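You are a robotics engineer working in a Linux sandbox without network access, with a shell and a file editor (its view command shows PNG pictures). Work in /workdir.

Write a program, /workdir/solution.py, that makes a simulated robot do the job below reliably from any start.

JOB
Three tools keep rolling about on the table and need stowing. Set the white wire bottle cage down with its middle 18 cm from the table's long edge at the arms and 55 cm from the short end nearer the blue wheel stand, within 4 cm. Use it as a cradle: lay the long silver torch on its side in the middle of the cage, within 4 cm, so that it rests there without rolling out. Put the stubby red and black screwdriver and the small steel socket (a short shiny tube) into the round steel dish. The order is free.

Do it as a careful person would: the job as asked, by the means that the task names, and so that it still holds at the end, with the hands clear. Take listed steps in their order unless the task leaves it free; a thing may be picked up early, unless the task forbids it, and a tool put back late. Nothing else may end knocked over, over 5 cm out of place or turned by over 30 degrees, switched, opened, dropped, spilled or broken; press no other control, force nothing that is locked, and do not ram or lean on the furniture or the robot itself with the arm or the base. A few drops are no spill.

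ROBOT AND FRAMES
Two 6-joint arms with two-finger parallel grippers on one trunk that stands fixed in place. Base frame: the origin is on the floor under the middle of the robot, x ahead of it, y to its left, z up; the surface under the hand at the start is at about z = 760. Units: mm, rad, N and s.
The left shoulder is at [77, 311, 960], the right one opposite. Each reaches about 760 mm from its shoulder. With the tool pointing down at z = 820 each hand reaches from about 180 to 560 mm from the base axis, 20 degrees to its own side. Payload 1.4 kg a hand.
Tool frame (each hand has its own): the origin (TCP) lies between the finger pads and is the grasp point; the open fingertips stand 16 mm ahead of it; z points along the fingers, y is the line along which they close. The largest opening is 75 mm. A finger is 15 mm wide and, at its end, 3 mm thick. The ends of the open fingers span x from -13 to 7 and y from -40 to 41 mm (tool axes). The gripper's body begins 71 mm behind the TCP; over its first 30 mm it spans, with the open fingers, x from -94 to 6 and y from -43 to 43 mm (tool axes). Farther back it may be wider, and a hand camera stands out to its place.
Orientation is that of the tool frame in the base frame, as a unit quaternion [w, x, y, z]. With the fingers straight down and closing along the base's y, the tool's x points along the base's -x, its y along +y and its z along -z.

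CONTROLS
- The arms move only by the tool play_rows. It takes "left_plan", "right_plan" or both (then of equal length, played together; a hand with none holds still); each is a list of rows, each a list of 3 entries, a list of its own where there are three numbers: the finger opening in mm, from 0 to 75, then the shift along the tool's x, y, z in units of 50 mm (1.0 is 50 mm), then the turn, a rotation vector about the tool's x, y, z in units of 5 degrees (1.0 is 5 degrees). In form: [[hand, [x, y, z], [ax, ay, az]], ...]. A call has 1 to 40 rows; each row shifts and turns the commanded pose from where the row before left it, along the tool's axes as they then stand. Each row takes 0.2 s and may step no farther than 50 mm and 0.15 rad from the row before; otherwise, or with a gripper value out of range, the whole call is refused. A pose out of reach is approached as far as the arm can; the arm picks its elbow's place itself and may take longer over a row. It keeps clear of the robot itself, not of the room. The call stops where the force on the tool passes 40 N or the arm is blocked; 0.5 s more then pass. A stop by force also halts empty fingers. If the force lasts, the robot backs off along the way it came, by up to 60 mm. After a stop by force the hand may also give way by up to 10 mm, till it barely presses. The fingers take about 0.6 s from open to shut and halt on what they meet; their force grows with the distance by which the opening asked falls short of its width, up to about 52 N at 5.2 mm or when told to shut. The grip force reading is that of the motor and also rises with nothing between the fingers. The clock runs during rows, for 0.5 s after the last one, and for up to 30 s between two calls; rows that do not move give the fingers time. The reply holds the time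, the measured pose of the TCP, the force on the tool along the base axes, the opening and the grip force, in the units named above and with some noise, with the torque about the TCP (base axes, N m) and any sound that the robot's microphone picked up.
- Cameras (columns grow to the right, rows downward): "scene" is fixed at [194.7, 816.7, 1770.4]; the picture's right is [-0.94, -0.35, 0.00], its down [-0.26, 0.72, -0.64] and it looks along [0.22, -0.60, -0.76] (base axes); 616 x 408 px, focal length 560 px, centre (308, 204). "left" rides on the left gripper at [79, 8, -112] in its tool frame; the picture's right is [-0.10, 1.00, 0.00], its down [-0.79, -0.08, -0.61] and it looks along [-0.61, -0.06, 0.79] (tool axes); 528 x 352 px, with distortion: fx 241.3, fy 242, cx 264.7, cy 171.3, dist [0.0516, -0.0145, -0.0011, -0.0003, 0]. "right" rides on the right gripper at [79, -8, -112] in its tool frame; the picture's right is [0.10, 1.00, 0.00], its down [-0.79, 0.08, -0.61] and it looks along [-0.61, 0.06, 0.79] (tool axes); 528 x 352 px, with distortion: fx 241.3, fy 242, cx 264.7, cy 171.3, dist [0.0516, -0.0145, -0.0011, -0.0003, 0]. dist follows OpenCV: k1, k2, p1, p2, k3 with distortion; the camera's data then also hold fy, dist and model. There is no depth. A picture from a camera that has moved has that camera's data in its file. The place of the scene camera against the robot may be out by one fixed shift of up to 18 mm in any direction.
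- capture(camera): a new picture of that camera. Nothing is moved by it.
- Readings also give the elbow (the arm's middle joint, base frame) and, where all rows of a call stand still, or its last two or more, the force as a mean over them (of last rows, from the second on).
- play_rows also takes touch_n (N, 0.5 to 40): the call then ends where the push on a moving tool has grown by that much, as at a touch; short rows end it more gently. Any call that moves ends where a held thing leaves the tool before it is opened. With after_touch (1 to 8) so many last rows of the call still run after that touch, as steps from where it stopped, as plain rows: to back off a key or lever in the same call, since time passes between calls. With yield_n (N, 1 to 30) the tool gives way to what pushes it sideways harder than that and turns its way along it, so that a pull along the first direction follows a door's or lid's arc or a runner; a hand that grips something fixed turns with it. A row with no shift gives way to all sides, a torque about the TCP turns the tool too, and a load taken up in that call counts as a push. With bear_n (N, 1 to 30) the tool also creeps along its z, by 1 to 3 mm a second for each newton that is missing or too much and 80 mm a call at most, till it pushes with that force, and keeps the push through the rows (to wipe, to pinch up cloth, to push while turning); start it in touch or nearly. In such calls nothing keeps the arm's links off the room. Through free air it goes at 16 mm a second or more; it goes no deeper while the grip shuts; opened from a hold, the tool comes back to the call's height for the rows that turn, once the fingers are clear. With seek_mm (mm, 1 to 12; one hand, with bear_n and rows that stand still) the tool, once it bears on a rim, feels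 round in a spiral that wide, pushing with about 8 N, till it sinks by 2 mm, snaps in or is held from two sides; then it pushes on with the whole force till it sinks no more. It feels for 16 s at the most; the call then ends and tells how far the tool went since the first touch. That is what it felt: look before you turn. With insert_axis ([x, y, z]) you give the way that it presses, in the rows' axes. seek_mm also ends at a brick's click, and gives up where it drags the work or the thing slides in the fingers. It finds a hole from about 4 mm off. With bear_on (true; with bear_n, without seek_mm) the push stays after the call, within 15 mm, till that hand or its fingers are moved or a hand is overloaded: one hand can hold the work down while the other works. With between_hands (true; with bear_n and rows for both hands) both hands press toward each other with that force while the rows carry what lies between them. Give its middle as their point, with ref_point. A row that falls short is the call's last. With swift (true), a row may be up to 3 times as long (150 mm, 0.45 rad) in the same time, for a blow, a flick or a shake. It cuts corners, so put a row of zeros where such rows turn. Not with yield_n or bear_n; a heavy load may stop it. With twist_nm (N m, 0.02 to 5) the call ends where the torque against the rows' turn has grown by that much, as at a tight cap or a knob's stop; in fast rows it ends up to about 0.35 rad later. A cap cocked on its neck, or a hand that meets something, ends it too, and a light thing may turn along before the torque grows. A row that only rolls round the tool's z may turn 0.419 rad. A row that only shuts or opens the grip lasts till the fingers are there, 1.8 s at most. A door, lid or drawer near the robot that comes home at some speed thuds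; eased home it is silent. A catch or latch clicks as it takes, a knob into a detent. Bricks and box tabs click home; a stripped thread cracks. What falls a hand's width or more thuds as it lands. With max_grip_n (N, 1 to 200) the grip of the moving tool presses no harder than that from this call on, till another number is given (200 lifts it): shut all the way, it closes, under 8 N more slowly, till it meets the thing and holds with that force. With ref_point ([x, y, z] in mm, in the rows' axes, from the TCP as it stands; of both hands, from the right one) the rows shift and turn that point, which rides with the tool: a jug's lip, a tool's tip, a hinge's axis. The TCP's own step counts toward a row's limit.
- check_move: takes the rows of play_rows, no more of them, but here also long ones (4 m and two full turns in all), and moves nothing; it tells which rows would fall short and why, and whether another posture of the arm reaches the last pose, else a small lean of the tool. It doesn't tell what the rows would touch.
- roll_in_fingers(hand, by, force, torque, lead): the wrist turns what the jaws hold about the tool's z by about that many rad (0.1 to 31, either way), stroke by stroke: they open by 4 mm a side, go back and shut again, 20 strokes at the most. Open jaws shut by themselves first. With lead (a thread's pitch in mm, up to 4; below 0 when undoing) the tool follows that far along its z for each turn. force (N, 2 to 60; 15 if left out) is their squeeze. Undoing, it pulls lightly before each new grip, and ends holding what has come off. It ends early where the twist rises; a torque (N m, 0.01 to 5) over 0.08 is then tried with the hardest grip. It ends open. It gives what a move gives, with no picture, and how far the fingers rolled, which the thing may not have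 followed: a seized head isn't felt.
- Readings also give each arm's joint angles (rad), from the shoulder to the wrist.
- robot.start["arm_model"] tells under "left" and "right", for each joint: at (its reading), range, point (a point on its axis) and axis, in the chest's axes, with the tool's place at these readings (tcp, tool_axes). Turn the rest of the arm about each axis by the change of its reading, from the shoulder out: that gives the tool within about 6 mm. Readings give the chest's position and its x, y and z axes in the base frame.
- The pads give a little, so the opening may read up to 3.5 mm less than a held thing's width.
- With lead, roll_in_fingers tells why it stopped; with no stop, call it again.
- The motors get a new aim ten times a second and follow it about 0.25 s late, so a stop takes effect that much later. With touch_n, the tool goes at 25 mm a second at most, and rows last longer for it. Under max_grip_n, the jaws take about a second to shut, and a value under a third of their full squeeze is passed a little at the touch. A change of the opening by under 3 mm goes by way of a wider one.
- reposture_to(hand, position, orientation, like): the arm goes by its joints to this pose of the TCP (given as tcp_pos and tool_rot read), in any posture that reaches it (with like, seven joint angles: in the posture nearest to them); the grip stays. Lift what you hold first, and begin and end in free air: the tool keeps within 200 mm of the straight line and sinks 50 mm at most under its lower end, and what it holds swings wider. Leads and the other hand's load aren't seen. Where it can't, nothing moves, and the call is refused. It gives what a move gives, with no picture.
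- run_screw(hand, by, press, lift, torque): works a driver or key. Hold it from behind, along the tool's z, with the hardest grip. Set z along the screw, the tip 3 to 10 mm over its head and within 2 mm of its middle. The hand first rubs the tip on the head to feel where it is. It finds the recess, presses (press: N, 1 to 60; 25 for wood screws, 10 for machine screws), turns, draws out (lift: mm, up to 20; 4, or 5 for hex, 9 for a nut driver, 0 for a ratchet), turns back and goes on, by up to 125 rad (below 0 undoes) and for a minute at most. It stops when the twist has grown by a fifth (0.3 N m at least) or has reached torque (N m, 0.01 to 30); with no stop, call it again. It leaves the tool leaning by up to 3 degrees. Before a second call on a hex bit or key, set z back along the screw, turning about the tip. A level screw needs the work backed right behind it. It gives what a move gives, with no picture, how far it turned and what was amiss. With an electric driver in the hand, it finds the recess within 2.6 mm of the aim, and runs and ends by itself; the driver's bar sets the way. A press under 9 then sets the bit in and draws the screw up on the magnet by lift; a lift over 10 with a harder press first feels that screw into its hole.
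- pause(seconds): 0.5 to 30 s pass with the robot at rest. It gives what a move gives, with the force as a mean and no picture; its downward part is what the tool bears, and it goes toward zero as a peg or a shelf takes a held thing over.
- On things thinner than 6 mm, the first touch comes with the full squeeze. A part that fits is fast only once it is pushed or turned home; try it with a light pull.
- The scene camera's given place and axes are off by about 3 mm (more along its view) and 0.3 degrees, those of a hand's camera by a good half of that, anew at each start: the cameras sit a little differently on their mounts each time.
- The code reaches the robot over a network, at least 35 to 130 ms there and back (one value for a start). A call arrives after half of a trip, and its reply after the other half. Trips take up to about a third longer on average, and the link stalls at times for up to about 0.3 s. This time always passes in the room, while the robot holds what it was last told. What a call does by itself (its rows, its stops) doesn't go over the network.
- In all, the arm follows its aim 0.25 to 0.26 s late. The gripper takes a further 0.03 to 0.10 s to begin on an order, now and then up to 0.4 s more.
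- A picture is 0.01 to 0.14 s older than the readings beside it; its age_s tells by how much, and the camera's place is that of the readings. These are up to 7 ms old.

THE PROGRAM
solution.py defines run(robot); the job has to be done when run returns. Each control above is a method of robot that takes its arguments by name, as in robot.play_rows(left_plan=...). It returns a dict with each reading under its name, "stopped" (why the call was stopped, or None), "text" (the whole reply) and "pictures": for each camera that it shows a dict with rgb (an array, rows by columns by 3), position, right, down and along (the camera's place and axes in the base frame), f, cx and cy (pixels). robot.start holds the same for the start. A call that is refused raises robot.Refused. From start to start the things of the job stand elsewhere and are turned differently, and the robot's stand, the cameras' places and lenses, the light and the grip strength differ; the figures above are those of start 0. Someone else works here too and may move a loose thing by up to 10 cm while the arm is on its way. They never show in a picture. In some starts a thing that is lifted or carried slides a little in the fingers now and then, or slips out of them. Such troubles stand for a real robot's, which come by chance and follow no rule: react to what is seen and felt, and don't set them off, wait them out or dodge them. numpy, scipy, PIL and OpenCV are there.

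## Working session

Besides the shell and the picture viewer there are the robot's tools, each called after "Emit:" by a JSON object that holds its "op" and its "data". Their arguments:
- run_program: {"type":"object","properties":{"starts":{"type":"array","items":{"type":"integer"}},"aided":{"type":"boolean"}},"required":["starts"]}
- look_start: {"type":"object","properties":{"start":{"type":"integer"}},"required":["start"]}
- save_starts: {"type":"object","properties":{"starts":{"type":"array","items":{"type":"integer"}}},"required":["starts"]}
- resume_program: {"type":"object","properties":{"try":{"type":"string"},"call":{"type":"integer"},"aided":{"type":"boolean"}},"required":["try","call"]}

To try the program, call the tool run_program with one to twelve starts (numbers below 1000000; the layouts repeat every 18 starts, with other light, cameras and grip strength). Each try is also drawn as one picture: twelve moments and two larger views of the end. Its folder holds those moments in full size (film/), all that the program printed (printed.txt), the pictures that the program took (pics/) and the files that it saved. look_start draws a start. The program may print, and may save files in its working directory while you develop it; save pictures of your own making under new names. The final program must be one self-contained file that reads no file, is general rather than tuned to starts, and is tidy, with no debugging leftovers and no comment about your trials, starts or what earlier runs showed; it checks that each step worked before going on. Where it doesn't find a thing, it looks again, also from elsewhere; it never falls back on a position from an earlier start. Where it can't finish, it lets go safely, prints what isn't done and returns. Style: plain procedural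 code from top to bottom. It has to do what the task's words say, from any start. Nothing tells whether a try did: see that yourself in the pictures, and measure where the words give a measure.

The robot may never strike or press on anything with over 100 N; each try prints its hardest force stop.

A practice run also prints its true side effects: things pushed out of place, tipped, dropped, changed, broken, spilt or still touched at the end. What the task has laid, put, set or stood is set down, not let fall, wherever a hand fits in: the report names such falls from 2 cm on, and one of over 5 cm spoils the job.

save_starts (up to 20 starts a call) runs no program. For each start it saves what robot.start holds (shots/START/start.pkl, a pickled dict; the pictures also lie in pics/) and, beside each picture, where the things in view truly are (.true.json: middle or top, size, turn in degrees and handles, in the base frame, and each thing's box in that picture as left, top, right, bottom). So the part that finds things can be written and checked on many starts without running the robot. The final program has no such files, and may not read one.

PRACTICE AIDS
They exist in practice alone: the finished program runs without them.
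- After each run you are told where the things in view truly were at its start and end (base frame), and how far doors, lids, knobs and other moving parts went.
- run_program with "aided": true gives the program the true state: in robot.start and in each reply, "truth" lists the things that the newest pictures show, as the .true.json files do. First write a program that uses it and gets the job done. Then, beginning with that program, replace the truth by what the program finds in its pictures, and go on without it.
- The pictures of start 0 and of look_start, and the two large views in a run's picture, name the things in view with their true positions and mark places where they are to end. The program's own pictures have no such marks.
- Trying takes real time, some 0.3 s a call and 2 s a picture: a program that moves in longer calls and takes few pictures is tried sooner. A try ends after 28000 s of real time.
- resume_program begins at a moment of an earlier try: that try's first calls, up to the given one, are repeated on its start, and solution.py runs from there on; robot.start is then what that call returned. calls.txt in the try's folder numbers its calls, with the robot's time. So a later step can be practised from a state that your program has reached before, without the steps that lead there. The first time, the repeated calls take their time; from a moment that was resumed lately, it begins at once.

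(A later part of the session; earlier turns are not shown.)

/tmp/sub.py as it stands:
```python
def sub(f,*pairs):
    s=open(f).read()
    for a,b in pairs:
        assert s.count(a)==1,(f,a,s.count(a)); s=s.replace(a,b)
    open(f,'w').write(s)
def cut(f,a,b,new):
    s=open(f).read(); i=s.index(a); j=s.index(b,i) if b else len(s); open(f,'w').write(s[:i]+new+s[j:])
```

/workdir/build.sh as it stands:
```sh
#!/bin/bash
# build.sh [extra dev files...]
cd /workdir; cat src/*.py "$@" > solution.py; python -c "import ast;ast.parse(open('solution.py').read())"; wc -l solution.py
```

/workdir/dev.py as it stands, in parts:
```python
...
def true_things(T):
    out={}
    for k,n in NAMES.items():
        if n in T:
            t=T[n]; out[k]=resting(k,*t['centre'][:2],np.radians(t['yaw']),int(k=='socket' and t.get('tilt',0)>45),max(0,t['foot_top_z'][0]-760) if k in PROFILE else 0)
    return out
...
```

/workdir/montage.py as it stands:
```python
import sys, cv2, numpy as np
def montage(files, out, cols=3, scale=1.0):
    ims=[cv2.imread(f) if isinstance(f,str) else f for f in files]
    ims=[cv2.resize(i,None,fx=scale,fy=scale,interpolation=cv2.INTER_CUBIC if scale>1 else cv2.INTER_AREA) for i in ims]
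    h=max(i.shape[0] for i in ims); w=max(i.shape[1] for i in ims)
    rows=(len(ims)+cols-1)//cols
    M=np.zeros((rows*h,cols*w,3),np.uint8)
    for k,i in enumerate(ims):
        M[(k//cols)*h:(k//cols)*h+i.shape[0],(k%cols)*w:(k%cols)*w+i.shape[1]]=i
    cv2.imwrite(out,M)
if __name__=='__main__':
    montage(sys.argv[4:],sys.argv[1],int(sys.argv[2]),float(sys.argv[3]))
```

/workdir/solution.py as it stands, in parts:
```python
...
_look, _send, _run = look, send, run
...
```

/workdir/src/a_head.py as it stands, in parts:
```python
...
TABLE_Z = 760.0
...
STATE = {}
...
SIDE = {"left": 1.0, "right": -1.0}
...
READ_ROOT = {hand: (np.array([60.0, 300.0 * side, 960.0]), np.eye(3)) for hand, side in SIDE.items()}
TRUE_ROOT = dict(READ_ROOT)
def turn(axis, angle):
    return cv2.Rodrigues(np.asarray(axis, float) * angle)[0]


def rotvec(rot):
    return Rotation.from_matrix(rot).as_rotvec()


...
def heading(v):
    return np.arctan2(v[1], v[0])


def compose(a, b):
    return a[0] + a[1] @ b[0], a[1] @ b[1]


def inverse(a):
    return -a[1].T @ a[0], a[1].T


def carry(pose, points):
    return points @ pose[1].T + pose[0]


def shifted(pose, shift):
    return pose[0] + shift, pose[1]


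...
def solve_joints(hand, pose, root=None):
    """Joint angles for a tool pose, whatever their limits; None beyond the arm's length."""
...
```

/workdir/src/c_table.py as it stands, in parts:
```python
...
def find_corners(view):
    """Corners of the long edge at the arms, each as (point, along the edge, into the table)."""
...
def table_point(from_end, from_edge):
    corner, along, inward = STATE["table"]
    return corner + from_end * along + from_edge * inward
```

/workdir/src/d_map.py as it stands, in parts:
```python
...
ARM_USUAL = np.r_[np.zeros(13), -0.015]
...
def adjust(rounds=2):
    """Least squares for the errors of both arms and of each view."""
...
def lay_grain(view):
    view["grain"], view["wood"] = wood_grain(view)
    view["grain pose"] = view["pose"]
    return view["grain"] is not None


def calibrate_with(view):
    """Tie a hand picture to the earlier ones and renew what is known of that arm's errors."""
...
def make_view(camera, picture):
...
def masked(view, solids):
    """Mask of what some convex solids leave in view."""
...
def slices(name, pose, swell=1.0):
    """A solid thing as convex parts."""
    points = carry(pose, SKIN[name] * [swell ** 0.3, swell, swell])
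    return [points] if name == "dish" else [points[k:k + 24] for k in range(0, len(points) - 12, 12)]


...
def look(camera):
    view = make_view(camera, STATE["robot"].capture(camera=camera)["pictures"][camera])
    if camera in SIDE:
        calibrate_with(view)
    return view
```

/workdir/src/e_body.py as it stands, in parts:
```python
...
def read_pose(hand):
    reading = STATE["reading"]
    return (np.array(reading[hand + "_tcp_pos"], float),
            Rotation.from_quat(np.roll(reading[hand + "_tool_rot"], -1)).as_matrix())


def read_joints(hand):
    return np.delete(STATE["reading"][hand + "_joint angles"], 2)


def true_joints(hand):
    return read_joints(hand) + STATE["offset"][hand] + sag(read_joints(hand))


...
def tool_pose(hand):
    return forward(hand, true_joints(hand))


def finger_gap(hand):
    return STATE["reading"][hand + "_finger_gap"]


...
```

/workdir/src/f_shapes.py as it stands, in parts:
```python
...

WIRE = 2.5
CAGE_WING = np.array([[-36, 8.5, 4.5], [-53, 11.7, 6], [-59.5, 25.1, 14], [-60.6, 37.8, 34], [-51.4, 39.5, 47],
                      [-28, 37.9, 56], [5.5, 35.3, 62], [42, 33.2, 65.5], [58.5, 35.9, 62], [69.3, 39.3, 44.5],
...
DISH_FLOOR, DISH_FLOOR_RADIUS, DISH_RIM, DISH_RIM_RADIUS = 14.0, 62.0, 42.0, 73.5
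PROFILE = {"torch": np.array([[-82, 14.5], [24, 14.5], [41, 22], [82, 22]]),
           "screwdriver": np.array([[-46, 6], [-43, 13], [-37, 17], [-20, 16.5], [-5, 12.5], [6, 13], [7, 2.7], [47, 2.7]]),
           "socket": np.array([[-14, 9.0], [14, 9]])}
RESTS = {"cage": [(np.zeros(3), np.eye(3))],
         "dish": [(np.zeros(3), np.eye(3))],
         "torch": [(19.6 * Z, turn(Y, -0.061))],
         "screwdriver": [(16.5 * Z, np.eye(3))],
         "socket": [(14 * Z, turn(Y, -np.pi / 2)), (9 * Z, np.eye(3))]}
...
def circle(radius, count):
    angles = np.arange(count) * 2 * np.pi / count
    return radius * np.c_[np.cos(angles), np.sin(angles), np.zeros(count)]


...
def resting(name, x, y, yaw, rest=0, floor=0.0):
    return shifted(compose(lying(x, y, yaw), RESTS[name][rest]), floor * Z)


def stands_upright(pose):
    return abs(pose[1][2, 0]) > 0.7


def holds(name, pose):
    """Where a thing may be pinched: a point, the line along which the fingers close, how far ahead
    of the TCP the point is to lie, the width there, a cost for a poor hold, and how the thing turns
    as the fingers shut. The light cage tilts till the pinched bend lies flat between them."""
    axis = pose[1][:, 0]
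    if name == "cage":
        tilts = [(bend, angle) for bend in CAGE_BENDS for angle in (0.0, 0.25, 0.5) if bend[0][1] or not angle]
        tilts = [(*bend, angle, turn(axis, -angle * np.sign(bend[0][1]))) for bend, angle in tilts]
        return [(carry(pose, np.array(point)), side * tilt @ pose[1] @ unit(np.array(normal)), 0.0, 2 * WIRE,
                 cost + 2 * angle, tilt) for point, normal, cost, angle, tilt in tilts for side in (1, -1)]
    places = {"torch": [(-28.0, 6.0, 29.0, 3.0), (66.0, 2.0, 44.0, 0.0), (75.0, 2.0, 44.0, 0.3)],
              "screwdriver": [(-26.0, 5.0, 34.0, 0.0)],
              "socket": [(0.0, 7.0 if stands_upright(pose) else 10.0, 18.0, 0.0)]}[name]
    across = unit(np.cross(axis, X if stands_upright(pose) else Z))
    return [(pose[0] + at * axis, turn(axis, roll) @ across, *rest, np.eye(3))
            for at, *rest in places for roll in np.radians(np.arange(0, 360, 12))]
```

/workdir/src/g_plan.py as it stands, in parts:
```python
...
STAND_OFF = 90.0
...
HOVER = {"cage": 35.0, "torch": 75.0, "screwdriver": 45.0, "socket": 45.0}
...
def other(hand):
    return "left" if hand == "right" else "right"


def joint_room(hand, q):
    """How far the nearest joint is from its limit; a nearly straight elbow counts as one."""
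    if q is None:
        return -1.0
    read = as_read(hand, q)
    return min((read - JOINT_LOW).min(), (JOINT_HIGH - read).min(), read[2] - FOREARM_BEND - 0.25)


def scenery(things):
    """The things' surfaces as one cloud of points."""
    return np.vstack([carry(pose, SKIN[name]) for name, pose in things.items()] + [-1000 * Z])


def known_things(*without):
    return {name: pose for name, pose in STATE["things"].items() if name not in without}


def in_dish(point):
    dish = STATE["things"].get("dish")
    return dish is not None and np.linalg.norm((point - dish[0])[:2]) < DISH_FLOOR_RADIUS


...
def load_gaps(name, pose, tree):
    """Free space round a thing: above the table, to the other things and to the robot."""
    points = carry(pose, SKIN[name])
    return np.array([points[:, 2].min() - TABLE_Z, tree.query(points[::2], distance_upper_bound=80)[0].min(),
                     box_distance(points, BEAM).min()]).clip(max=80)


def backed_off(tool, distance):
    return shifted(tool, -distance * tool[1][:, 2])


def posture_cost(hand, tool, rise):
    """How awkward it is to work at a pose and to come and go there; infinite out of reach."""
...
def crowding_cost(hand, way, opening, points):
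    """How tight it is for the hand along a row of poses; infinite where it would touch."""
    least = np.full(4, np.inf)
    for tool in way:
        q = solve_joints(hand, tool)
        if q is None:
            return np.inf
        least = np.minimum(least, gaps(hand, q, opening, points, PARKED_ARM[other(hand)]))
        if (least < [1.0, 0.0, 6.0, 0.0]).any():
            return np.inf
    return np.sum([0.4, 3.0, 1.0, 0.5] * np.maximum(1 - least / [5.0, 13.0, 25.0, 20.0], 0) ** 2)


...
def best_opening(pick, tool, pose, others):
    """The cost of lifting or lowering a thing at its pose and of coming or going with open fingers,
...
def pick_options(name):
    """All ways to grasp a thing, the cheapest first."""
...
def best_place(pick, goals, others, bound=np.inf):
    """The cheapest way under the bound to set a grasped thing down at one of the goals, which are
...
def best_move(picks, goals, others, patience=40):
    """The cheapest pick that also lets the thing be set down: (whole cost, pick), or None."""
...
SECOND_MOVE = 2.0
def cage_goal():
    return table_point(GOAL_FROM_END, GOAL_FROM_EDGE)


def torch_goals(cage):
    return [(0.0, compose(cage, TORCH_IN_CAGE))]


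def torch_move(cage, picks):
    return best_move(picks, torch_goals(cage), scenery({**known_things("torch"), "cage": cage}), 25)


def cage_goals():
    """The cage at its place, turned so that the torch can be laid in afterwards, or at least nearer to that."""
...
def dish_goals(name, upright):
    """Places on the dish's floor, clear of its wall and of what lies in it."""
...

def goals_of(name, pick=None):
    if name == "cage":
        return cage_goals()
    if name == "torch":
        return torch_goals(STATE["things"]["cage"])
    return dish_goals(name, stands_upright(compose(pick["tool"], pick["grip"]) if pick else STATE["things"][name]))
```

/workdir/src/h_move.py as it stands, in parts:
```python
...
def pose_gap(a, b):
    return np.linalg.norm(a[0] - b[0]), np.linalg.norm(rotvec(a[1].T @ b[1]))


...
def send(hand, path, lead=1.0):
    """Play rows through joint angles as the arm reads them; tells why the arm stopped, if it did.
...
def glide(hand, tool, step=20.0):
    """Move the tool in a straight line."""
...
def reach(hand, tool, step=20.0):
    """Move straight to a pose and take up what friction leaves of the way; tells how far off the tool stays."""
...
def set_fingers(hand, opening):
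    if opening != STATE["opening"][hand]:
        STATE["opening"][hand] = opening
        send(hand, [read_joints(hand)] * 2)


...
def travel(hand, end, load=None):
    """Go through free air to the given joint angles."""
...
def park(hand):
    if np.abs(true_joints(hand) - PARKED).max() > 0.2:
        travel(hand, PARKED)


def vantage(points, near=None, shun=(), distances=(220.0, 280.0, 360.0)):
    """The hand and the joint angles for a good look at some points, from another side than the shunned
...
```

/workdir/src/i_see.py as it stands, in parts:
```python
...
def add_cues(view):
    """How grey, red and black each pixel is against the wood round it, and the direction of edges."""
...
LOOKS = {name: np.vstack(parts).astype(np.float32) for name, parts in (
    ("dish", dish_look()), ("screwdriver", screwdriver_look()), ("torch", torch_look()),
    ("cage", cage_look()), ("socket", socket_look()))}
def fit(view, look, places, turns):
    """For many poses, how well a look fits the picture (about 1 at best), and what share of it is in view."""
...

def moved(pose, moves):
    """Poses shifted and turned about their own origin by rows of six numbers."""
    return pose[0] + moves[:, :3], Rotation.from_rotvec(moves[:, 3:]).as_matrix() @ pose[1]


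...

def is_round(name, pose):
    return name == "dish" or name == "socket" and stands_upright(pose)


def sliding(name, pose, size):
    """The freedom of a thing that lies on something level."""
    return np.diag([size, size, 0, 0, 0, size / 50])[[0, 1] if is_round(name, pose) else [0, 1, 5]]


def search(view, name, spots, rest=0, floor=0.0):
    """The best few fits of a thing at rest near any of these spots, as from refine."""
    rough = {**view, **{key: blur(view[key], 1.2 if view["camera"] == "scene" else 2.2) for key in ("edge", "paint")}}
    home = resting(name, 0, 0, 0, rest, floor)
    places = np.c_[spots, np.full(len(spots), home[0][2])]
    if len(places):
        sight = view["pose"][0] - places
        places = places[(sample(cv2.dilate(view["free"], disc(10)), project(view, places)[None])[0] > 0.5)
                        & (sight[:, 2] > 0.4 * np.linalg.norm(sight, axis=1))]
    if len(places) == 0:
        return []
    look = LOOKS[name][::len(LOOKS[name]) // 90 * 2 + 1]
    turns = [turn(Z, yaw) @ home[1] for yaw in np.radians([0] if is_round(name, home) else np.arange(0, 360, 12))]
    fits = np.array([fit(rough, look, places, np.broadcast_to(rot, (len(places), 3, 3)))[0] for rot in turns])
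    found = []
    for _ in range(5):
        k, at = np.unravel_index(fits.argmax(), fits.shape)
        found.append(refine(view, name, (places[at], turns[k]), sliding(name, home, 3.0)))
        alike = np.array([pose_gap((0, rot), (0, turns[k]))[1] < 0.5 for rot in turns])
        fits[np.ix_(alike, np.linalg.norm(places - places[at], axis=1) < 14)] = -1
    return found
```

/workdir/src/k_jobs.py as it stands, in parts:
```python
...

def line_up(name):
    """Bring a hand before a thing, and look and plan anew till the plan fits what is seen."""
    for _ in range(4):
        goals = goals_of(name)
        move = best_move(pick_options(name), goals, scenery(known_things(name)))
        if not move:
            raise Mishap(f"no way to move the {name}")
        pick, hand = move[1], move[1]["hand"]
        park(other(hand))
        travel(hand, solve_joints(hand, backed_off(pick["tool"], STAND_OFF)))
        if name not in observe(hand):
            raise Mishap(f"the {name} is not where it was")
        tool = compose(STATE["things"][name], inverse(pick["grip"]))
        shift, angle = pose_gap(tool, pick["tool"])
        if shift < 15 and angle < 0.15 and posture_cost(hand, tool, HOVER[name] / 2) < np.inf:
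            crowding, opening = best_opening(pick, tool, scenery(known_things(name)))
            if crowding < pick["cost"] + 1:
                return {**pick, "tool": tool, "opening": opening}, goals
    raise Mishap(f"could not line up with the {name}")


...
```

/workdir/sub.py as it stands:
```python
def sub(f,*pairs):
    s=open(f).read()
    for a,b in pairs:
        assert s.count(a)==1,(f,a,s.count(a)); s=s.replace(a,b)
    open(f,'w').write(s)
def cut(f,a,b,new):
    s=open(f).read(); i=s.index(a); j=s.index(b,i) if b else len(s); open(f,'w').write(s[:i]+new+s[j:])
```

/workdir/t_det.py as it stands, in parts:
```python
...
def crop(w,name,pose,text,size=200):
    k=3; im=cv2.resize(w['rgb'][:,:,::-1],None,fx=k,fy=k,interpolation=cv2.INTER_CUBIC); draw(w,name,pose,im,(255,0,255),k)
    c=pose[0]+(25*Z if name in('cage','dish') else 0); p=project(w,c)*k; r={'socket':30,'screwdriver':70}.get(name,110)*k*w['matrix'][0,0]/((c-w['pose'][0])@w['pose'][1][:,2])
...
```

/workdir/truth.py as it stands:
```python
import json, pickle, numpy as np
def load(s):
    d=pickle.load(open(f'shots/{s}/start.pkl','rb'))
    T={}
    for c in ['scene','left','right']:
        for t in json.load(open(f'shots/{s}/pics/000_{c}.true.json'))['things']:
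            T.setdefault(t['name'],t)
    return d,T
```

```bash
cd /workdir && export OMP_NUM_THREADS=1 && python - <<'E'
from sub import *
sub('src/f_shapes.py',
('''RESTS = {"cage": [(np.zeros(3), np.eye(3))],''','''RESTS = {"cage": [(np.zeros(3), np.eye(3)), (4.2 * Z, turn(X, 0.545)), (4.2 * Z, turn(X, -0.545))],'''),
('''[(-28.0, 6.0, 29.0, 3.0), (66.0, 2.0, 44.0, 0.0), (75.0, 2.0, 44.0, 0.3)]''','''[(66.0, 2.0, 44.0, 0.0), (66.0, 8.0, 44.0, 0.5), (75.0, 2.0, 44.0, 0.3), (-22.0, 6.0, 29.0, 1.0)]'''))
sub('src/g_plan.py',('(least < [1.0, 0.0, 6.0, 0.0])','(least < [1.0, 2.0, 6.0, 0.0])'))
cut('src/g_plan.py','def goals_of',None,'''def spare_goals(name, pose):
    """Free places on the table, clear of the cage's goal, for a thing that can't go to its own at once."""
    taken = np.r_[cage_goal(), TABLE_Z] + np.vstack([circle(radius, 40) for radius in (30, 70, 100)])
    others = cKDTree(np.vstack([scenery(known_things(name))] + [taken] * (name != "cage")))
    rest = int(name == "socket" and not stands_upright(pose))
    goals = []
    for from_end in range(250, 1100, 50):
        for from_edge in (110, 150, 190):
            spot = table_point(from_end, from_edge)
            far = np.linalg.norm(spot - pose[0][:2])
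            stretch = min(abs(np.linalg.norm(spot - root[0][:2]) - 400) for root in READ_ROOT.values())
            goals += [(far / 200 + stretch / 100, resting(name, *spot, yaw, rest))
                      for yaw in np.radians(np.arange(0, 360, 20)) if far < 350]
    return [(cost, goal) for cost, goal in goals if load_gaps(name, goal, others)[1] > 28]


def goals_of(name, pose):
    if name == "cage":
        return cage_goals()
    if name == "torch":
        return torch_goals(STATE["things"]["cage"])
    return dish_goals(name, stands_upright(pose))
''')
cut('src/i_see.py','def moved(','def is_round','''def moved(pose, moves, pivot):
    """Poses shifted, and turned about a pivot, by rows of six numbers."""
    turns = Rotation.from_rotvec(moves[:, 3:]).as_matrix()
    return pivot + moves[:, :3] + turns @ (pose[0] - pivot), turns @ pose[1]


def refine(view, name, pose, freedom, pivot, stiffness=0.0):
    """The best fitting pose nearby, as (fit, share in view, pose). The rows of freedom are the usual
    sizes of the ways in which the pose may differ; stiffness is the price of using them."""
    chance, size = np.random.default_rng(0), len(freedom)
    middle, spread = np.zeros(size), np.eye(size)
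    for _ in range(3 + 2 * size):
        tried = middle + np.vstack([np.zeros(size), chance.normal(size=(25 * size, size))]) @ spread
        fits, shares = fit(view, LOOKS[name], *moved(pose, tried @ freedom, pivot))
        best = np.argsort(stiffness * (tried ** 2).sum(1) - fits)[:4 * size]
        middle = tried[best[0]]
        spread = np.linalg.cholesky(0.7 * np.cov(tried[best].T) + 0.12 * spread.T @ spread).T
    places, turns = moved(pose, middle[None] @ freedom, pivot)
    return fits[best[0]], shares[best[0]], (places[0], turns[0])


''')
sub('src/i_see.py',('sliding(name, home, 3.0)))','sliding(name, home, 3.0), places[at]))'))
open('src/j_track.py','w').write('''

# ---------------------------------------------------------------- keeping track of the things

NEW_FIT = {"dish": 0.5, "screwdriver": 0.5, "torch": 0.44, "cage": 0.25, "socket": 0.44}
KNOWN_FIT = {"dish": 0.42, "screwdriver": 0.45, "torch": 0.33, "cage": 0.16, "socket": 0.3}
SEARCH_STEP = {"dish": 5.0, "screwdriver": 7.0, "torch": 8.0, "cage": 7.0, "socket": 3.5}
WORK_ZONE = np.array([[100.0, 0.0], [1200.0, 340.0]])
SAME_PLACE, NEARBY = 14.0, 135.0


def share_in_view(view, name, pose):
    return fit(view, LOOKS[name], pose[0][None], pose[1][None])[1][0]


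def sightings(view, name, middle, radius):
    """Fits of a thing in each way that it may rest, on the table or in the dish, within a radius."""
    step = SEARCH_STEP[name]
    grid = np.stack(np.meshgrid(*[np.arange(low, high, step) for low, high in WORK_ZONE.T]), -1).reshape(-1, 2)
    spots = table_point(grid[:, :1], grid[:, 1:])
    spots = spots[np.linalg.norm(spots - middle[:2], axis=1) < radius]
    floors = [(0.0, spots)]
    if name in SMALL and "dish" in STATE["things"]:
        out = np.linalg.norm(spots - STATE["things"]["dish"][0][:2], axis=1)
        floors = [(0.0, spots[out > DISH_FLOOR_RADIUS]), (DISH_FLOOR, spots[out < DISH_FLOOR_RADIUS - 6])]
    return [(score - 0.03 * (rest > 0), share, pose) for floor, places in floors for rest in range(len(RESTS[name]))
            for score, share, pose in search(view, name, places, rest, floor)]


def track(view, name, everywhere):
    """Look for a thing in a view, where it was and round about; tells whether it is seen.
    A thing is trusted as far as it has fitted so far, and only a better fit elsewhere overrules that."""
    known, trust = STATE["things"].get(name), STATE["trust"].get(name, 0.0)
    expected = share_in_view(view, name, known) if known else 0.0
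    here = []
    if expected > 0.3:
        here = [found for found in sightings(view, name, known[0], SAME_PLACE) if found[1] > 0.3]
    here = max(here, key=lambda found: found[0], default=(0.0, 0.0, known))
    still = here[0] > KNOWN_FIT[name]
    if still:
        trust = (trust + here[0]) / 2
    elif expected > 0.85 and view["camera"] != "scene":
        trust = 0.0
    options = [(here[0] + NEW_FIT[name] - KNOWN_FIT[name], trust, here[2])] * bool(still)
    if everywhere or trust == 0 or expected > 0.5:
        bar = NEW_FIT[name] if expected > 0.5 else max(NEW_FIT[name], trust + 0.05)
        radius = np.inf if everywhere or trust == 0 else NEARBY
        options += [(score, score, pose) for score, share, pose in sightings(view, name, known[0] if known else Z, radius)
                    if score > bar and share > 0.85 - 0.3 * (expected > 0.5 and score > bar + 0.1)]
    STATE["trust"][name] = trust
    if options:
        _, STATE["trust"][name], STATE["things"][name] = max(options, key=lambda option: option[0])
    return bool(options)


def renew_grip(view):
    """Measure how the held thing sits, since it may have turned or slid in the fingers."""
    load = STATE["load"]
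    name, tool = load["name"], tool_pose(load["hand"])
    pose, axes, loose = compose(tool, load["grip"]), tool[1].T, 0.1 if load["name"] == "cage" else 0.02
    shifts = np.c_[axes * [[3.0], [1.0], [3.0]], np.zeros((3, 3))]
    turns = np.c_[np.zeros((3, 3)), axes * [[loose], [0.08], [loose]]]
    starts = [compose((tool[0], turn(axes[1], angle)), shifted(pose, -tool[0])) for angle in (0, -0.25, 0.25, -0.5, 0.5)]
    fits = [refine({**view, "free": view["clear"]}, name, start, np.vstack([shifts, turns]), tool[0], 0.003)
            for start in starts]
    score, share, pose = max(fits, key=lambda found: found[0] - 0.1 * pose_gap(found[2], pose)[1])
    if score > KNOWN_FIT[name] and share > 0.25:
        load["grip"] = compose(inverse(tool), pose)
    return score, share


def observe(camera, everywhere=False):
    """Take a picture and renew what is known of the things; tells which of them were seen."""
    view, load, seen = look(camera), STATE["load"], []
    add_cues(view)
    if load and load["hand"] == camera:
        renew_grip(view)
    for name in LOOKS:
        if not (load and load["name"] == name) and track(view, name, everywhere):
            seen.append(name)
            if name in PROFILE:
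                view["free"] = view["free"] * masked(view, slices(name, STATE["things"][name]))
    return seen


def inspect(points, everywhere=False, **wishes):
    """Look at some points with a hand camera; tells which things were seen."""
    hand, q = vantage(points, **wishes)
    park(other(hand))
    travel(hand, q, STATE["load"])
    return observe(hand, everywhere)


def patch_of_table(place, radius):
    return np.r_[place[:2], TABLE_Z + 15] + np.vstack([circle(radius, 12), circle(radius / 2, 6)])


def work_patches():
    return [patch_of_table(table_point(from_end, 130), 130) for from_end in (340, 560, 780, 980)]


def find(name):
    """Look for a thing till it is seen: round its last place, then all over, each time from a new side."""
    last, shun = STATE["things"].get(name), []
    patches = [patch_of_table(last[0], radius) for radius in (70, 130)] if last else []
    for patch in patches + 2 * work_patches():
        if name in inspect(patch, shun=shun, distances=(260.0, 320.0, 400.0)) or name in observe("scene"):
            return
        shun.append(STATE["views"][-1]["pose"][0])
    raise Mishap(f"the {name} is nowhere to be seen")
''')
sub('src/f_shapes.py',('WIRE = 2.5\n','SMALL = ("screwdriver", "socket")\nWIRE = 2.5\n'))
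cut('src/k_jobs.py','def line_up',None,'''HOLDER = {"screwdriver": "dish", "socket": "dish", "torch": "cage"}
LAST_LOOK = {"cage": 60.0, "torch": 50.0, "screwdriver": 42.0, "socket": 42.0}


def choose_pick(name, aside):
    """The best way to grasp a thing for its goal or, failing that or if asked to, for a spare place."""
    pose, picks, others = STATE["things"][name], pick_options(name), scenery(known_things(name))
    for spare in [True] if aside else [False, True]:
        goals = spare_goals(name, pose) if spare else goals_of(name, pose)
        move = best_move(picks, goals, others)
        if move:
            return {**move[1], "goals": goals, "spare": spare}
    raise Mishap(f"no way to move the {name}")


def confirm_pick(pick):
    """Look once more and fit the grasp to what is seen; tells whether it still holds good."""
    name, hand = pick["name"], pick["hand"]
    before = STATE["things"][name]
    if name not in observe(hand):
        return False
    pose = STATE["things"][name]
    tool = compose(pose, compose(inverse(before), pick["tool"]))
    if is_round(name, pose):
        tool = shifted(pick["tool"], pose[0] - before[0])
    shift, angle = pose_gap(tool, pick["tool"])
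    if shift > 15 or angle > 0.2 or posture_cost(hand, tool, HOVER[name] / 2) == np.inf:
        return False
    pick["tool"] = tool
    crowding, pick["opening"] = best_opening(pick, tool, pose, scenery(known_things(name)))
    return crowding < np.inf


def line_up(name, aside):
    """Bring a hand close before a thing, looking and planning anew till the plan fits what is seen."""
    for _ in range(4):
        for needed in (HOLDER.get(name, name), name):
            if not STATE["trust"].get(needed):
                find(needed)
        pick = choose_pick(name, aside)
        hand = pick["hand"]
        park(other(hand))
        travel(hand, solve_joints(hand, backed_off(pick["tool"], STAND_OFF)))
        if confirm_pick(pick):
            STATE["opening"][hand] = pick["opening"]
            reach(hand, backed_off(pick["tool"], LAST_LOOK[name]))
            if confirm_pick(pick):
                return pick
            withdraw(hand)
    raise Mishap(f"could not line up with the {name}")


def holding(pick):
    gap = finger_gap(pick["hand"])
    return gap > 1.2 and abs(gap - pick["width"]) < 7.0


def check_hold(pick):
    if not holding(pick):
        raise Mishap(f"the {pick['name']} slipped out")


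def close_in(hand, tool):
    """Go slowly to a pose where something may be in the way; tells how far the tool stays short of it."""
    if glide(hand, tool, 7.0):
        return np.inf
    short = pose_gap(tool_pose(hand), tool)[0]
    return short if short > 14 else reach(hand, tool)


def take(pick):
    name, hand, tool = pick["name"], pick["hand"], pick["tool"]
    STATE["opening"][hand] = pick["opening"]
    reach(hand, backed_off(tool, LAST_LOOK[name] - 10))
    if close_in(hand, tool) > 4.5:
        raise Mishap(f"a finger met something on the way to the {name}")
    set_fingers(hand, pick["width"] + 5)
    set_fingers(hand, 0.0)
    if not holding(pick):
        raise Mishap(f"the fingers did not close on the {name}")
    STATE["load"] = pick
    del STATE["things"][name]
    others = cKDTree(scenery(STATE["things"]))
    for rise in HOVER[name] * np.array([0.5, 0.8, 1.1]):
        if load_gaps(name, compose(shifted(tool, rise * Z), pick["grip"]), others)[1] > 16:
            break
    glide(hand, shifted(tool, rise * Z), 10.0)
    check_hold(pick)
    observe(hand)


def way_in(pick, tool, height):
    """The pose from which a thing is lowered; the torch's tail has to pass the cage's toe hook."""
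    past = 10 * STATE["things"]["cage"][1][:, 0] if pick["name"] == "torch" and not pick["spare"] else 0
    return shifted(tool, height * Z + past)


def choose_place(pick):
    """Where and how to set the held thing down: at its goal or, failing that, at a spare place."""
    name, pose = pick["name"], compose(tool_pose(pick["hand"]), pick["grip"])
    others = scenery(STATE["things"])
    if pick["spare"] or name == "cage":
        tree = cKDTree(others)
        goals = [(cost, goal) for cost, goal in pick["goals"] if load_gaps(name, goal, tree)[1] > 5]
    else:
        goals = goals_of(name, pose)
    place = best_place(pick, goals, others)
    if not place:
        pick.update(spare=True, goals=spare_goals(name, pose))
        place = best_place(pick, pick["goals"], others)
    if not place:
        raise Mishap(f"no way to set the {name} down")
    return place[1:]


def see_holder(pick):
    """Make sure that the cage or the dish is seen where the held thing is to go."""
    hand, holder = pick["hand"], HOLDER.get(pick["name"])
    if holder in observe(hand) or not holder or pick["spare"] or holder in observe("scene"):
        return
    shun = []
    for radius in (80, 130, 130):
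        if holder in inspect(patch_of_table(STATE["things"][holder][0], radius), near=(hand, true_joints(hand)), shun=shun):
            return
        shun.append(STATE["views"][-1]["pose"][0])
    raise Mishap(f"the {holder} is not where it was")


def bring(pick):
    """Carry the held thing over its goal, looking there at the goal and at how the thing is held."""
    hand, seen_for = pick["hand"], None
    for _ in range(5):
        tool, opening = choose_place(pick)
        hover = way_in(pick, tool, HOVER[pick["name"]])
        if pose_gap(hover, tool_pose(hand))[0] > 25 or pose_gap(hover, tool_pose(hand))[1] > 0.3:
            travel(hand, solve_joints(hand, hover), pick)
        check_hold(pick)
        if seen_for and pose_gap(tool, seen_for)[0] < 25 and pose_gap(tool, seen_for)[1] < 0.3:
            return tool, opening
        see_holder(pick)
        seen_for = tool
    raise Mishap(f"could not line up with the goal of the {pick['name']}")


def set_down(pick, tool, opening):
    hand = pick["hand"]
    for height in (HOVER[pick["name"]], 18.0):
        reach(hand, way_in(pick, tool, height), 12.0)
        check_hold(pick)
    if close_in(hand, shifted(tool, -1.5 * Z)) > 11:
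        reach(hand, way_in(pick, tool, HOVER[pick["name"]]), 12.0)
        raise Mishap(f"the {pick['name']} met something on its way down")
    check_hold(pick)
    let_go(hand, opening)


def let_go(hand, opening):
    """Stop pressing, open the fingers and draw them back."""
    load = STATE["load"]
    send(hand, [read_joints(hand)], lead=0.3)
    if load:
        STATE["things"][load["name"]], STATE["load"] = compose(tool_pose(hand), load["grip"]), None
        STATE["trust"][load["name"]] = 0.0
    set_fingers(hand, opening)
    withdraw(hand)
    observe(hand)


def withdraw(hand):
    """Back the open fingers away from whatever is between them."""
    tool = tool_pose(hand)
    for distance, step in ((45.0, 10.0), (STAND_OFF, 20.0)):
        if joint_room(hand, solve_joints(hand, backed_off(tool, distance))) > 0:
            glide(hand, backed_off(tool, distance), step)
    set_fingers(hand, 75.0)


def stow(name, aside=False):
    pick = line_up(name, aside)
    take(pick)
    set_down(pick, *bring(pick))


def recover():
    """After a mishap, set down what is still held and get the hands clear."""
    load = STATE["load"]
    if load and holding(load):
        load.update(spare=True, goals=spare_goals(load["name"], compose(tool_pose(load["hand"]), load["grip"])))
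        set_down(load, *bring(load))
    for hand in SIDE:
        if tool_pose(hand)[0][2] < TABLE_Z + 90 or STATE["opening"][hand] < 75:
            let_go(hand, max(STATE["opening"][hand], min(finger_gap(hand) + 16, 75.0)))


def cage_miss():
    return np.linalg.norm(STATE["things"]["cage"][0][:2] - cage_goal())


def torch_in_cage():
    if "torch" not in STATE["things"] or "cage" not in STATE["things"]:
        return False
    place, rot = compose(inverse(STATE["things"]["cage"]), STATE["things"]["torch"])
    return abs(place[0]) < 36 and abs(place[1]) < 14 and abs(rot[0, 0]) > 0.93


def is_done(name):
    if not STATE["trust"].get(name):
        return False
    if name == "cage":
        return STATE["things"]["cage"][1][2, 2] > 0.97 and cage_miss() < (36 if torch_in_cage() else 27)
    if name == "torch":
        return is_done("cage") and torch_in_cage()
    return in_dish(STATE["things"][name][0])


def cage_suits_torch():
    """Whether laying the torch in now is no worse than turning the cage first."""
    move = torch_move(STATE["things"]["cage"], pick_options("torch"))
    cost = move[0] if move else 20.0
    return cost < SECOND_MOVE or cost < SECOND_MOVE + min([cost for cost, _ in cage_goals()] + [np.inf])


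def advance(name, tries):
    """Take one step toward having a thing in its place."""
    if not STATE["trust"].get(name):
        find(name)
    elif name == "cage" and torch_in_cage():
        stow("torch", aside=True)
    elif name == "torch" and tries < 3 and not cage_suits_torch():
        stow("cage")
    else:
        stow(name)


def begin(robot):
    STATE.update(robot=robot, reading=robot.start, views=[], links=[], mount={}, lens={}, things={}, trust={}, load=None,
                 errors={hand: ARM_USUAL for hand in SIDE}, offset={hand: np.zeros(6) for hand in SIDE},
                 opening={hand: 75.0 for hand in SIDE}, slack={hand: np.zeros(6) for hand in SIDE})
    TRUE_ROOT.update(READ_ROOT)
    STATE["aim"] = {hand: read_pose(hand) for hand in SIDE}
    scene = make_view("scene", robot.start["pictures"]["scene"])
    STATE["table"] = find_corners(scene)[0]
    lay_grain(scene)
    STATE["views"].append(scene)
    adjust()
    for hand in SIDE:
        calibrate_with(make_view(hand, robot.start["pictures"][hand]))


def survey():
    for hand in SIDE:
        park(hand)
    observe("scene", True)
    for patch in work_patches():
        inspect(patch, True, distances=(320.0, 400.0))
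    STATE["table"] = find_corners(STATE["views"][0])[0]


def run(robot):
    begin(robot)
    survey()
    tries = {"screwdriver": 0, "socket": 0, "cage": 0, "torch": 0}
    while True:
        todo = [name for name in tries if not is_done(name) and tries[name] < 4 and (name != "torch" or is_done("cage"))]
        if not todo:
            break
        name = min(todo, key=tries.get)
        try:
            advance(name, tries[name])
        except Mishap as mishap:
            print(mishap)
            recover()
        tries[name] += 1
    for hand in SIDE:
        park(hand)
    observe("scene")
    for name in tries:
        if not is_done(name):
            print(f"Not done: the {name} is not in its place.")
''')
E
cat > devsrc/log.py <<'E'


import pickle, time, traceback, copy
LOG, NOTES = [], []
_run, _observe, _renew, _choose_pick, _choose_place, _close_in = run, observe, renew_grip, choose_pick, choose_place, close_in
_NAMES = {'cage': 'bottle cage', 'torch': 'torch', 'screwdriver': 'stubby screwdriver', 'socket': '13 mm socket', 'dish': 'steel parts dish'}
def note(*a):
    LOG.append(("note", " ".join(str(x) for x in a)))
    open("notes.txt", "a").write("%d t=%.0f " % (len(LOG) - 1, STATE["reading"]["t"]) + LOG[-1][1] + "\n")
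def _err(name, pose):
    t = {t["name"]: t for t in STATE.get("truth") or []}.get(_NAMES[name])
    if not t: return ""
    c = carry(pose, {"cage": 34 * Z, "dish": 21 * Z}.get(name, 0 * Z)); up = pose[1][2, 0 if name == "socket" else 2]
    tilt = np.degrees(np.arcsin(abs(pose[1][2, 0])) if name in ("torch", "screwdriver") else np.arccos(min(abs(up), 1)))
    return " e%s y%.0f tilt %.0f/%.0f" % ((c - t["centre"]).round().astype(int), 0 if is_round(name, pose) else (np.degrees(heading(pose[1][:, 0])) - t["yaw"] + 180) % 360 - 180, tilt, t["tilt"])
def observe(camera, everywhere=False):
    t0 = time.process_time(); before = dict(STATE["things"]); seen = _observe(camera, everywhere)
    note("see", camera, "%.0fs" % (time.process_time() - t0), *["| %s %.2f%s%s" % (n[:4], STATE["trust"][n], _err(n, STATE["things"][n]), " MOVED %.0f %s" % (pose_gap(before[n], STATE["things"][n])[0], STATE["things"][n][0].round()) if n in before and pose_gap(before[n], STATE["things"][n])[0] > 10 else "") for n in seen],
         "| lost", [n for n in LOOKS if not STATE["trust"].get(n)])
    return seen
def renew_grip(view):
    load = STATE["load"]; old = load["grip"]; r = _renew(view); tool = tool_pose(load["hand"])
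    note("  grip", load["name"], np.round(r, 2), "tcp moved", (inverse(load["grip"])[0] - inverse(old)[0]).round(), "rot", np.degrees(rotvec(load["grip"][1] @ old[1].T)).round(), _err(load["name"], compose(tool, load["grip"])), "gap", finger_gap(load["hand"]))
    return r
def _lean(t): return round(np.degrees(np.arccos(-t[1][2, 2]))), round(np.degrees(np.arcsin(t[1][2, 1])))
def choose_pick(name, aside):
    p = _choose_pick(name, aside); note("PICK", name, p["hand"], "at", inverse(p["grip"])[0].round(), "lean", _lean(p["tool"]), "cost %.1f" % p["cost"], "open", p["opening"], "SPARE" * p["spare"]); return p
def choose_place(pick):
    t, o = _choose_place(pick); note("PLACE", t[0].round(), "lean", _lean(t), "open", o, "SPARE" * pick["spare"]); return t, o
def close_in(hand, tool):
    r = _close_in(hand, tool); note("close_in short %.1f" % r, (tool_pose(hand)[0] - tool[0]).round(1), "F", STATE["reading"][hand + "_contact_force"]); return r
class Mishap(Exception):
    def __init__(self, text):
        super().__init__(text); note("MISHAP", text)
class _Spy:
    def __init__(self, robot):
        self.robot, self.start, self.Refused = robot, robot.start, robot.Refused
    def capture(self, **kw):
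        r = self.robot.capture(**kw)
        STATE["truth"] = r.get("truth")
        LOG.append(("capture", kw["camera"], dict(r), {k: v for k, v in STATE["reading"].items() if k not in ("pictures", "truth")},
                    STATE["load"] and {k: v for k, v in STATE["load"].items() if k != "goals"}, dict(STATE["things"]), dict(STATE["trust"])))
        return r
    def __getattr__(self, name):
        def call(**kw):
            r = getattr(self.robot, name)(**kw)
            LOG.append((name, kw, {k: v for k, v in r.items() if k != "pictures"}))
            if r.get("stopped"): note("STOP", r["stopped"])
            return r
        return call
def run(robot):
    np.set_printoptions(precision=1, suppress=True, linewidth=170)
    LOG.append(("start", dict(robot.start)))
    try:
        _run(_Spy(robot))
    except Exception:
        print(traceback.format_exc()[-900:])
    finally:
        pickle.dump(LOG, open("log.pkl", "wb"))
E
./build.sh devsrc/log.py
python - <<'E'
import sys; sys.path.insert(0,'/workdir')
from dev import *
# dry run of observe on logged pictures
L=pickle.load(open('runs/012_start3/log.pkl','rb'))
class R(Replay):
    def capture(s,camera): return s.next
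r=R(L[0][1]); begin(r)
n=0
for e in L:
    if e[0]=='capture':
        STATE['reading']=e[3]; r.next=e[2]; t=time.time(); seen=observe(e[1],n<5); n+=1
        T=true_things({t['name']:t for t in e[2]['truth']})
        print(e[1],'%.1fs'%(time.time()-t),[(k[:4],round(float(STATE['trust'][k]),2),round(float(np.linalg.norm(STATE['things'][k][0]-T[k][0])),1) if k in T else None) for k in seen])
E
```

```text
1665 solution.py
scene 6.7s [('dish', 0.8, None), ('torc', 0.46, 0.9), ('sock', 0.53, 2.9)]
left 3.0s [('cage', 0.49, 1.7)]
left 4.5s [('dish', 0.72, 2.8), ('torc', 0.49, 0.9), ('cage', 0.33, 9.1)]
right 4.3s [('dish', 0.72, 0.6), ('scre', 0.73, 1.9), ('torc', 0.47, 1.8), ('sock', 0.66, 496.2)]
right 3.4s [('scre', 0.71, 3.3), ('torc', 0.42, 1.5)]
left 1.8s [('cage', 0.42, 2.6), ('sock', 0.52, 497.0)]
right 1.6s [('cage', 0.31, 2.8)]
right 0.5s [('scre', 0.7, 2.0), ('torc', 0.5, 2.0)]
left 0.8s [('dish', 0.71, 0.3), ('torc', 0.53, 1.1), ('sock', 0.43, 499.7)]
left 0.7s [('dish', 0.64, 0.8), ('scre', 0.7, 1.4), ('torc', 0.53, 3.6)]
right 1.6s [('scre', 0.72, 2.4), ('cage', 0.28, 9.1)]
right 0.2s []
right 1.0s [('dish', 0.58, 2.1), ('sock', 0.6, 0.8)]
right 0.5s [('dish', 0.69, 0.9), ('scre', 0.64, 2.0), ('torc', 0.49, 5.0)]
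right 0.9s [('dish', 0.76, 1.0), ('scre', 0.62, 1.2), ('torc', 0.42, 1.3), ('sock', 0.59, 1.3)]
scene 2.5s [('dish', 0.78, None), ('scre', 0.56, 4.9), ('torc', 0.44, 2.8), ('cage', 0.23, 3.8), ('sock', 0.56, 0.9)]
```

```bash
cd /workdir && export OMP_NUM_THREADS=1 && cat > t_dry.py <<'E'
"""t_dry.py RUN: observe on logged pictures, crops of all bad sightings"""
from t_det import *
L=pickle.load(open(f'runs/{sys.argv[1]}/log.pkl','rb'))
class R(Replay):
    def capture(s,camera): return s.next
r=R(L[0][1]); begin(r)
import dev
n=0; ims=[]; G=begin.__globals__; _look=look
def look2(c):
    global V
    V=_look(c); return V
G['look']=look2
for i,e in enumerate(L):
    if e[0]=='capture':
        STATE['reading']=e[3]; r.next=e[2]; t=time.time(); seen=observe(e[1],n<5); n+=1
        T=true_things({t['name']:t for t in e[2]['truth']})
        for k in seen:
            p=STATE['things'][k]; err=np.linalg.norm(p[0]-T[k][0]) if k in T else -1
            if err>6 or k not in T: ims.append(crop(V,k,p,'%d %s %.2f e%.0f'%(i,k[:4],STATE['trust'][k],err),260)); print(i,k,p[0],p[1][2],err)
montage(ims,'v/a.png',4,1.0)
E
python t_dry.py 012_start3
```

```text
3 dish [ 450.67 -158.    760.  ] [0. 0. 1.] -1
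7 cage [699.25 102.52 760.  ] [0. 0. 1.] 9.120346172152674
10 socket [703.8  -94.35 769.  ] [0. 0. 1.] 496.2043145285336
15 socket [703.4  -92.07 769.  ] [0. 0. 1.] 496.978960346529
23 socket [705.76 -90.71 769.  ] [0. 0. 1.] 499.69526845076746
28 cage [699.82 102.27 760.  ] [0. 0. 1.] 9.113021928676613
38 dish [ 452.52 -157.76  760.  ] [0. 0. 1.] -1
```

View /workdir/v/a.png

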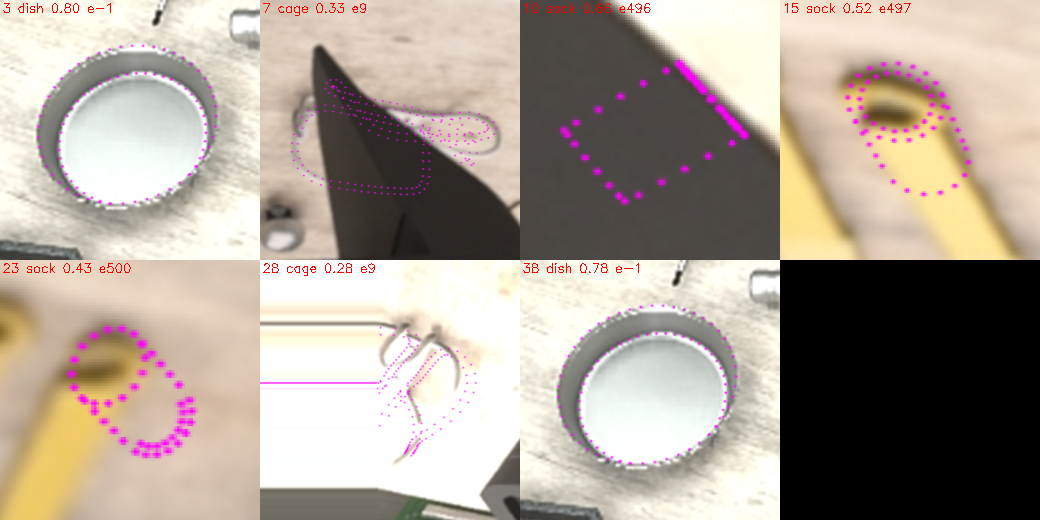

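```bash
cd /workdir && export OMP_NUM_THREADS=1 && python - <<'E'
from sub import *
cut('src/j_track.py','def track(','def renew_grip','''def alike(name, pose, known):
    shift, angle = pose_gap(pose, known)
    if name in PROFILE:
        angle = np.arccos(np.clip(pose[1][:, 0] @ known[1][:, 0], -1, 1))
    return shift < SAME_PLACE + 4 and (angle < 0.3 or name == "dish")


def track(view, name, everywhere):
    """Look for a thing in a view, where it was and round about; tells whether it is seen.
    A thing is trusted as far as it has fitted so far, and only a better fit elsewhere overrules that."""
    known, trust = STATE["things"].get(name), STATE["trust"].get(name, 0.0)
    expected, options = share_in_view(view, name, known) if known else 0.0, []
    if expected > 0.4:
        options = [(score + NEW_FIT[name] - KNOWN_FIT[name], (trust + score) / 2, pose)
                   for score, share, pose in sightings(view, name, known[0], SAME_PLACE)
                   if score > KNOWN_FIT[name] and share > 0.4 and alike(name, pose, known)]
    if not options and expected > 0.85 and view["camera"] != "scene":
        trust = STATE["trust"][name] = 0.0
    if everywhere or trust == 0 or expected > 0.5:
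        bar = NEW_FIT[name] if expected > 0.5 else max(NEW_FIT[name], trust + 0.05)
        radius = np.inf if everywhere or trust == 0 else NEARBY
        options += [(score, score, pose) for score, share, pose in sightings(view, name, known[0] if known else Z, radius)
                    if score > bar and share > 0.85 - 0.3 * (expected > 0.5 and score > bar + 0.1)]
    if options:
        _, STATE["trust"][name], STATE["things"][name] = max(options, key=lambda option: option[0])
    return bool(options)


''')
E
cat > devsrc/nolie.py <<'E'

_sightings = sightings
def sightings(view, name, middle, radius):
    return [f for f in _sightings(view, name, middle, radius) if name != "socket" or stands_upright(f[2])]
E
./build.sh devsrc/nolie.py devsrc/log.py
```

```text
1671 solution.py
```

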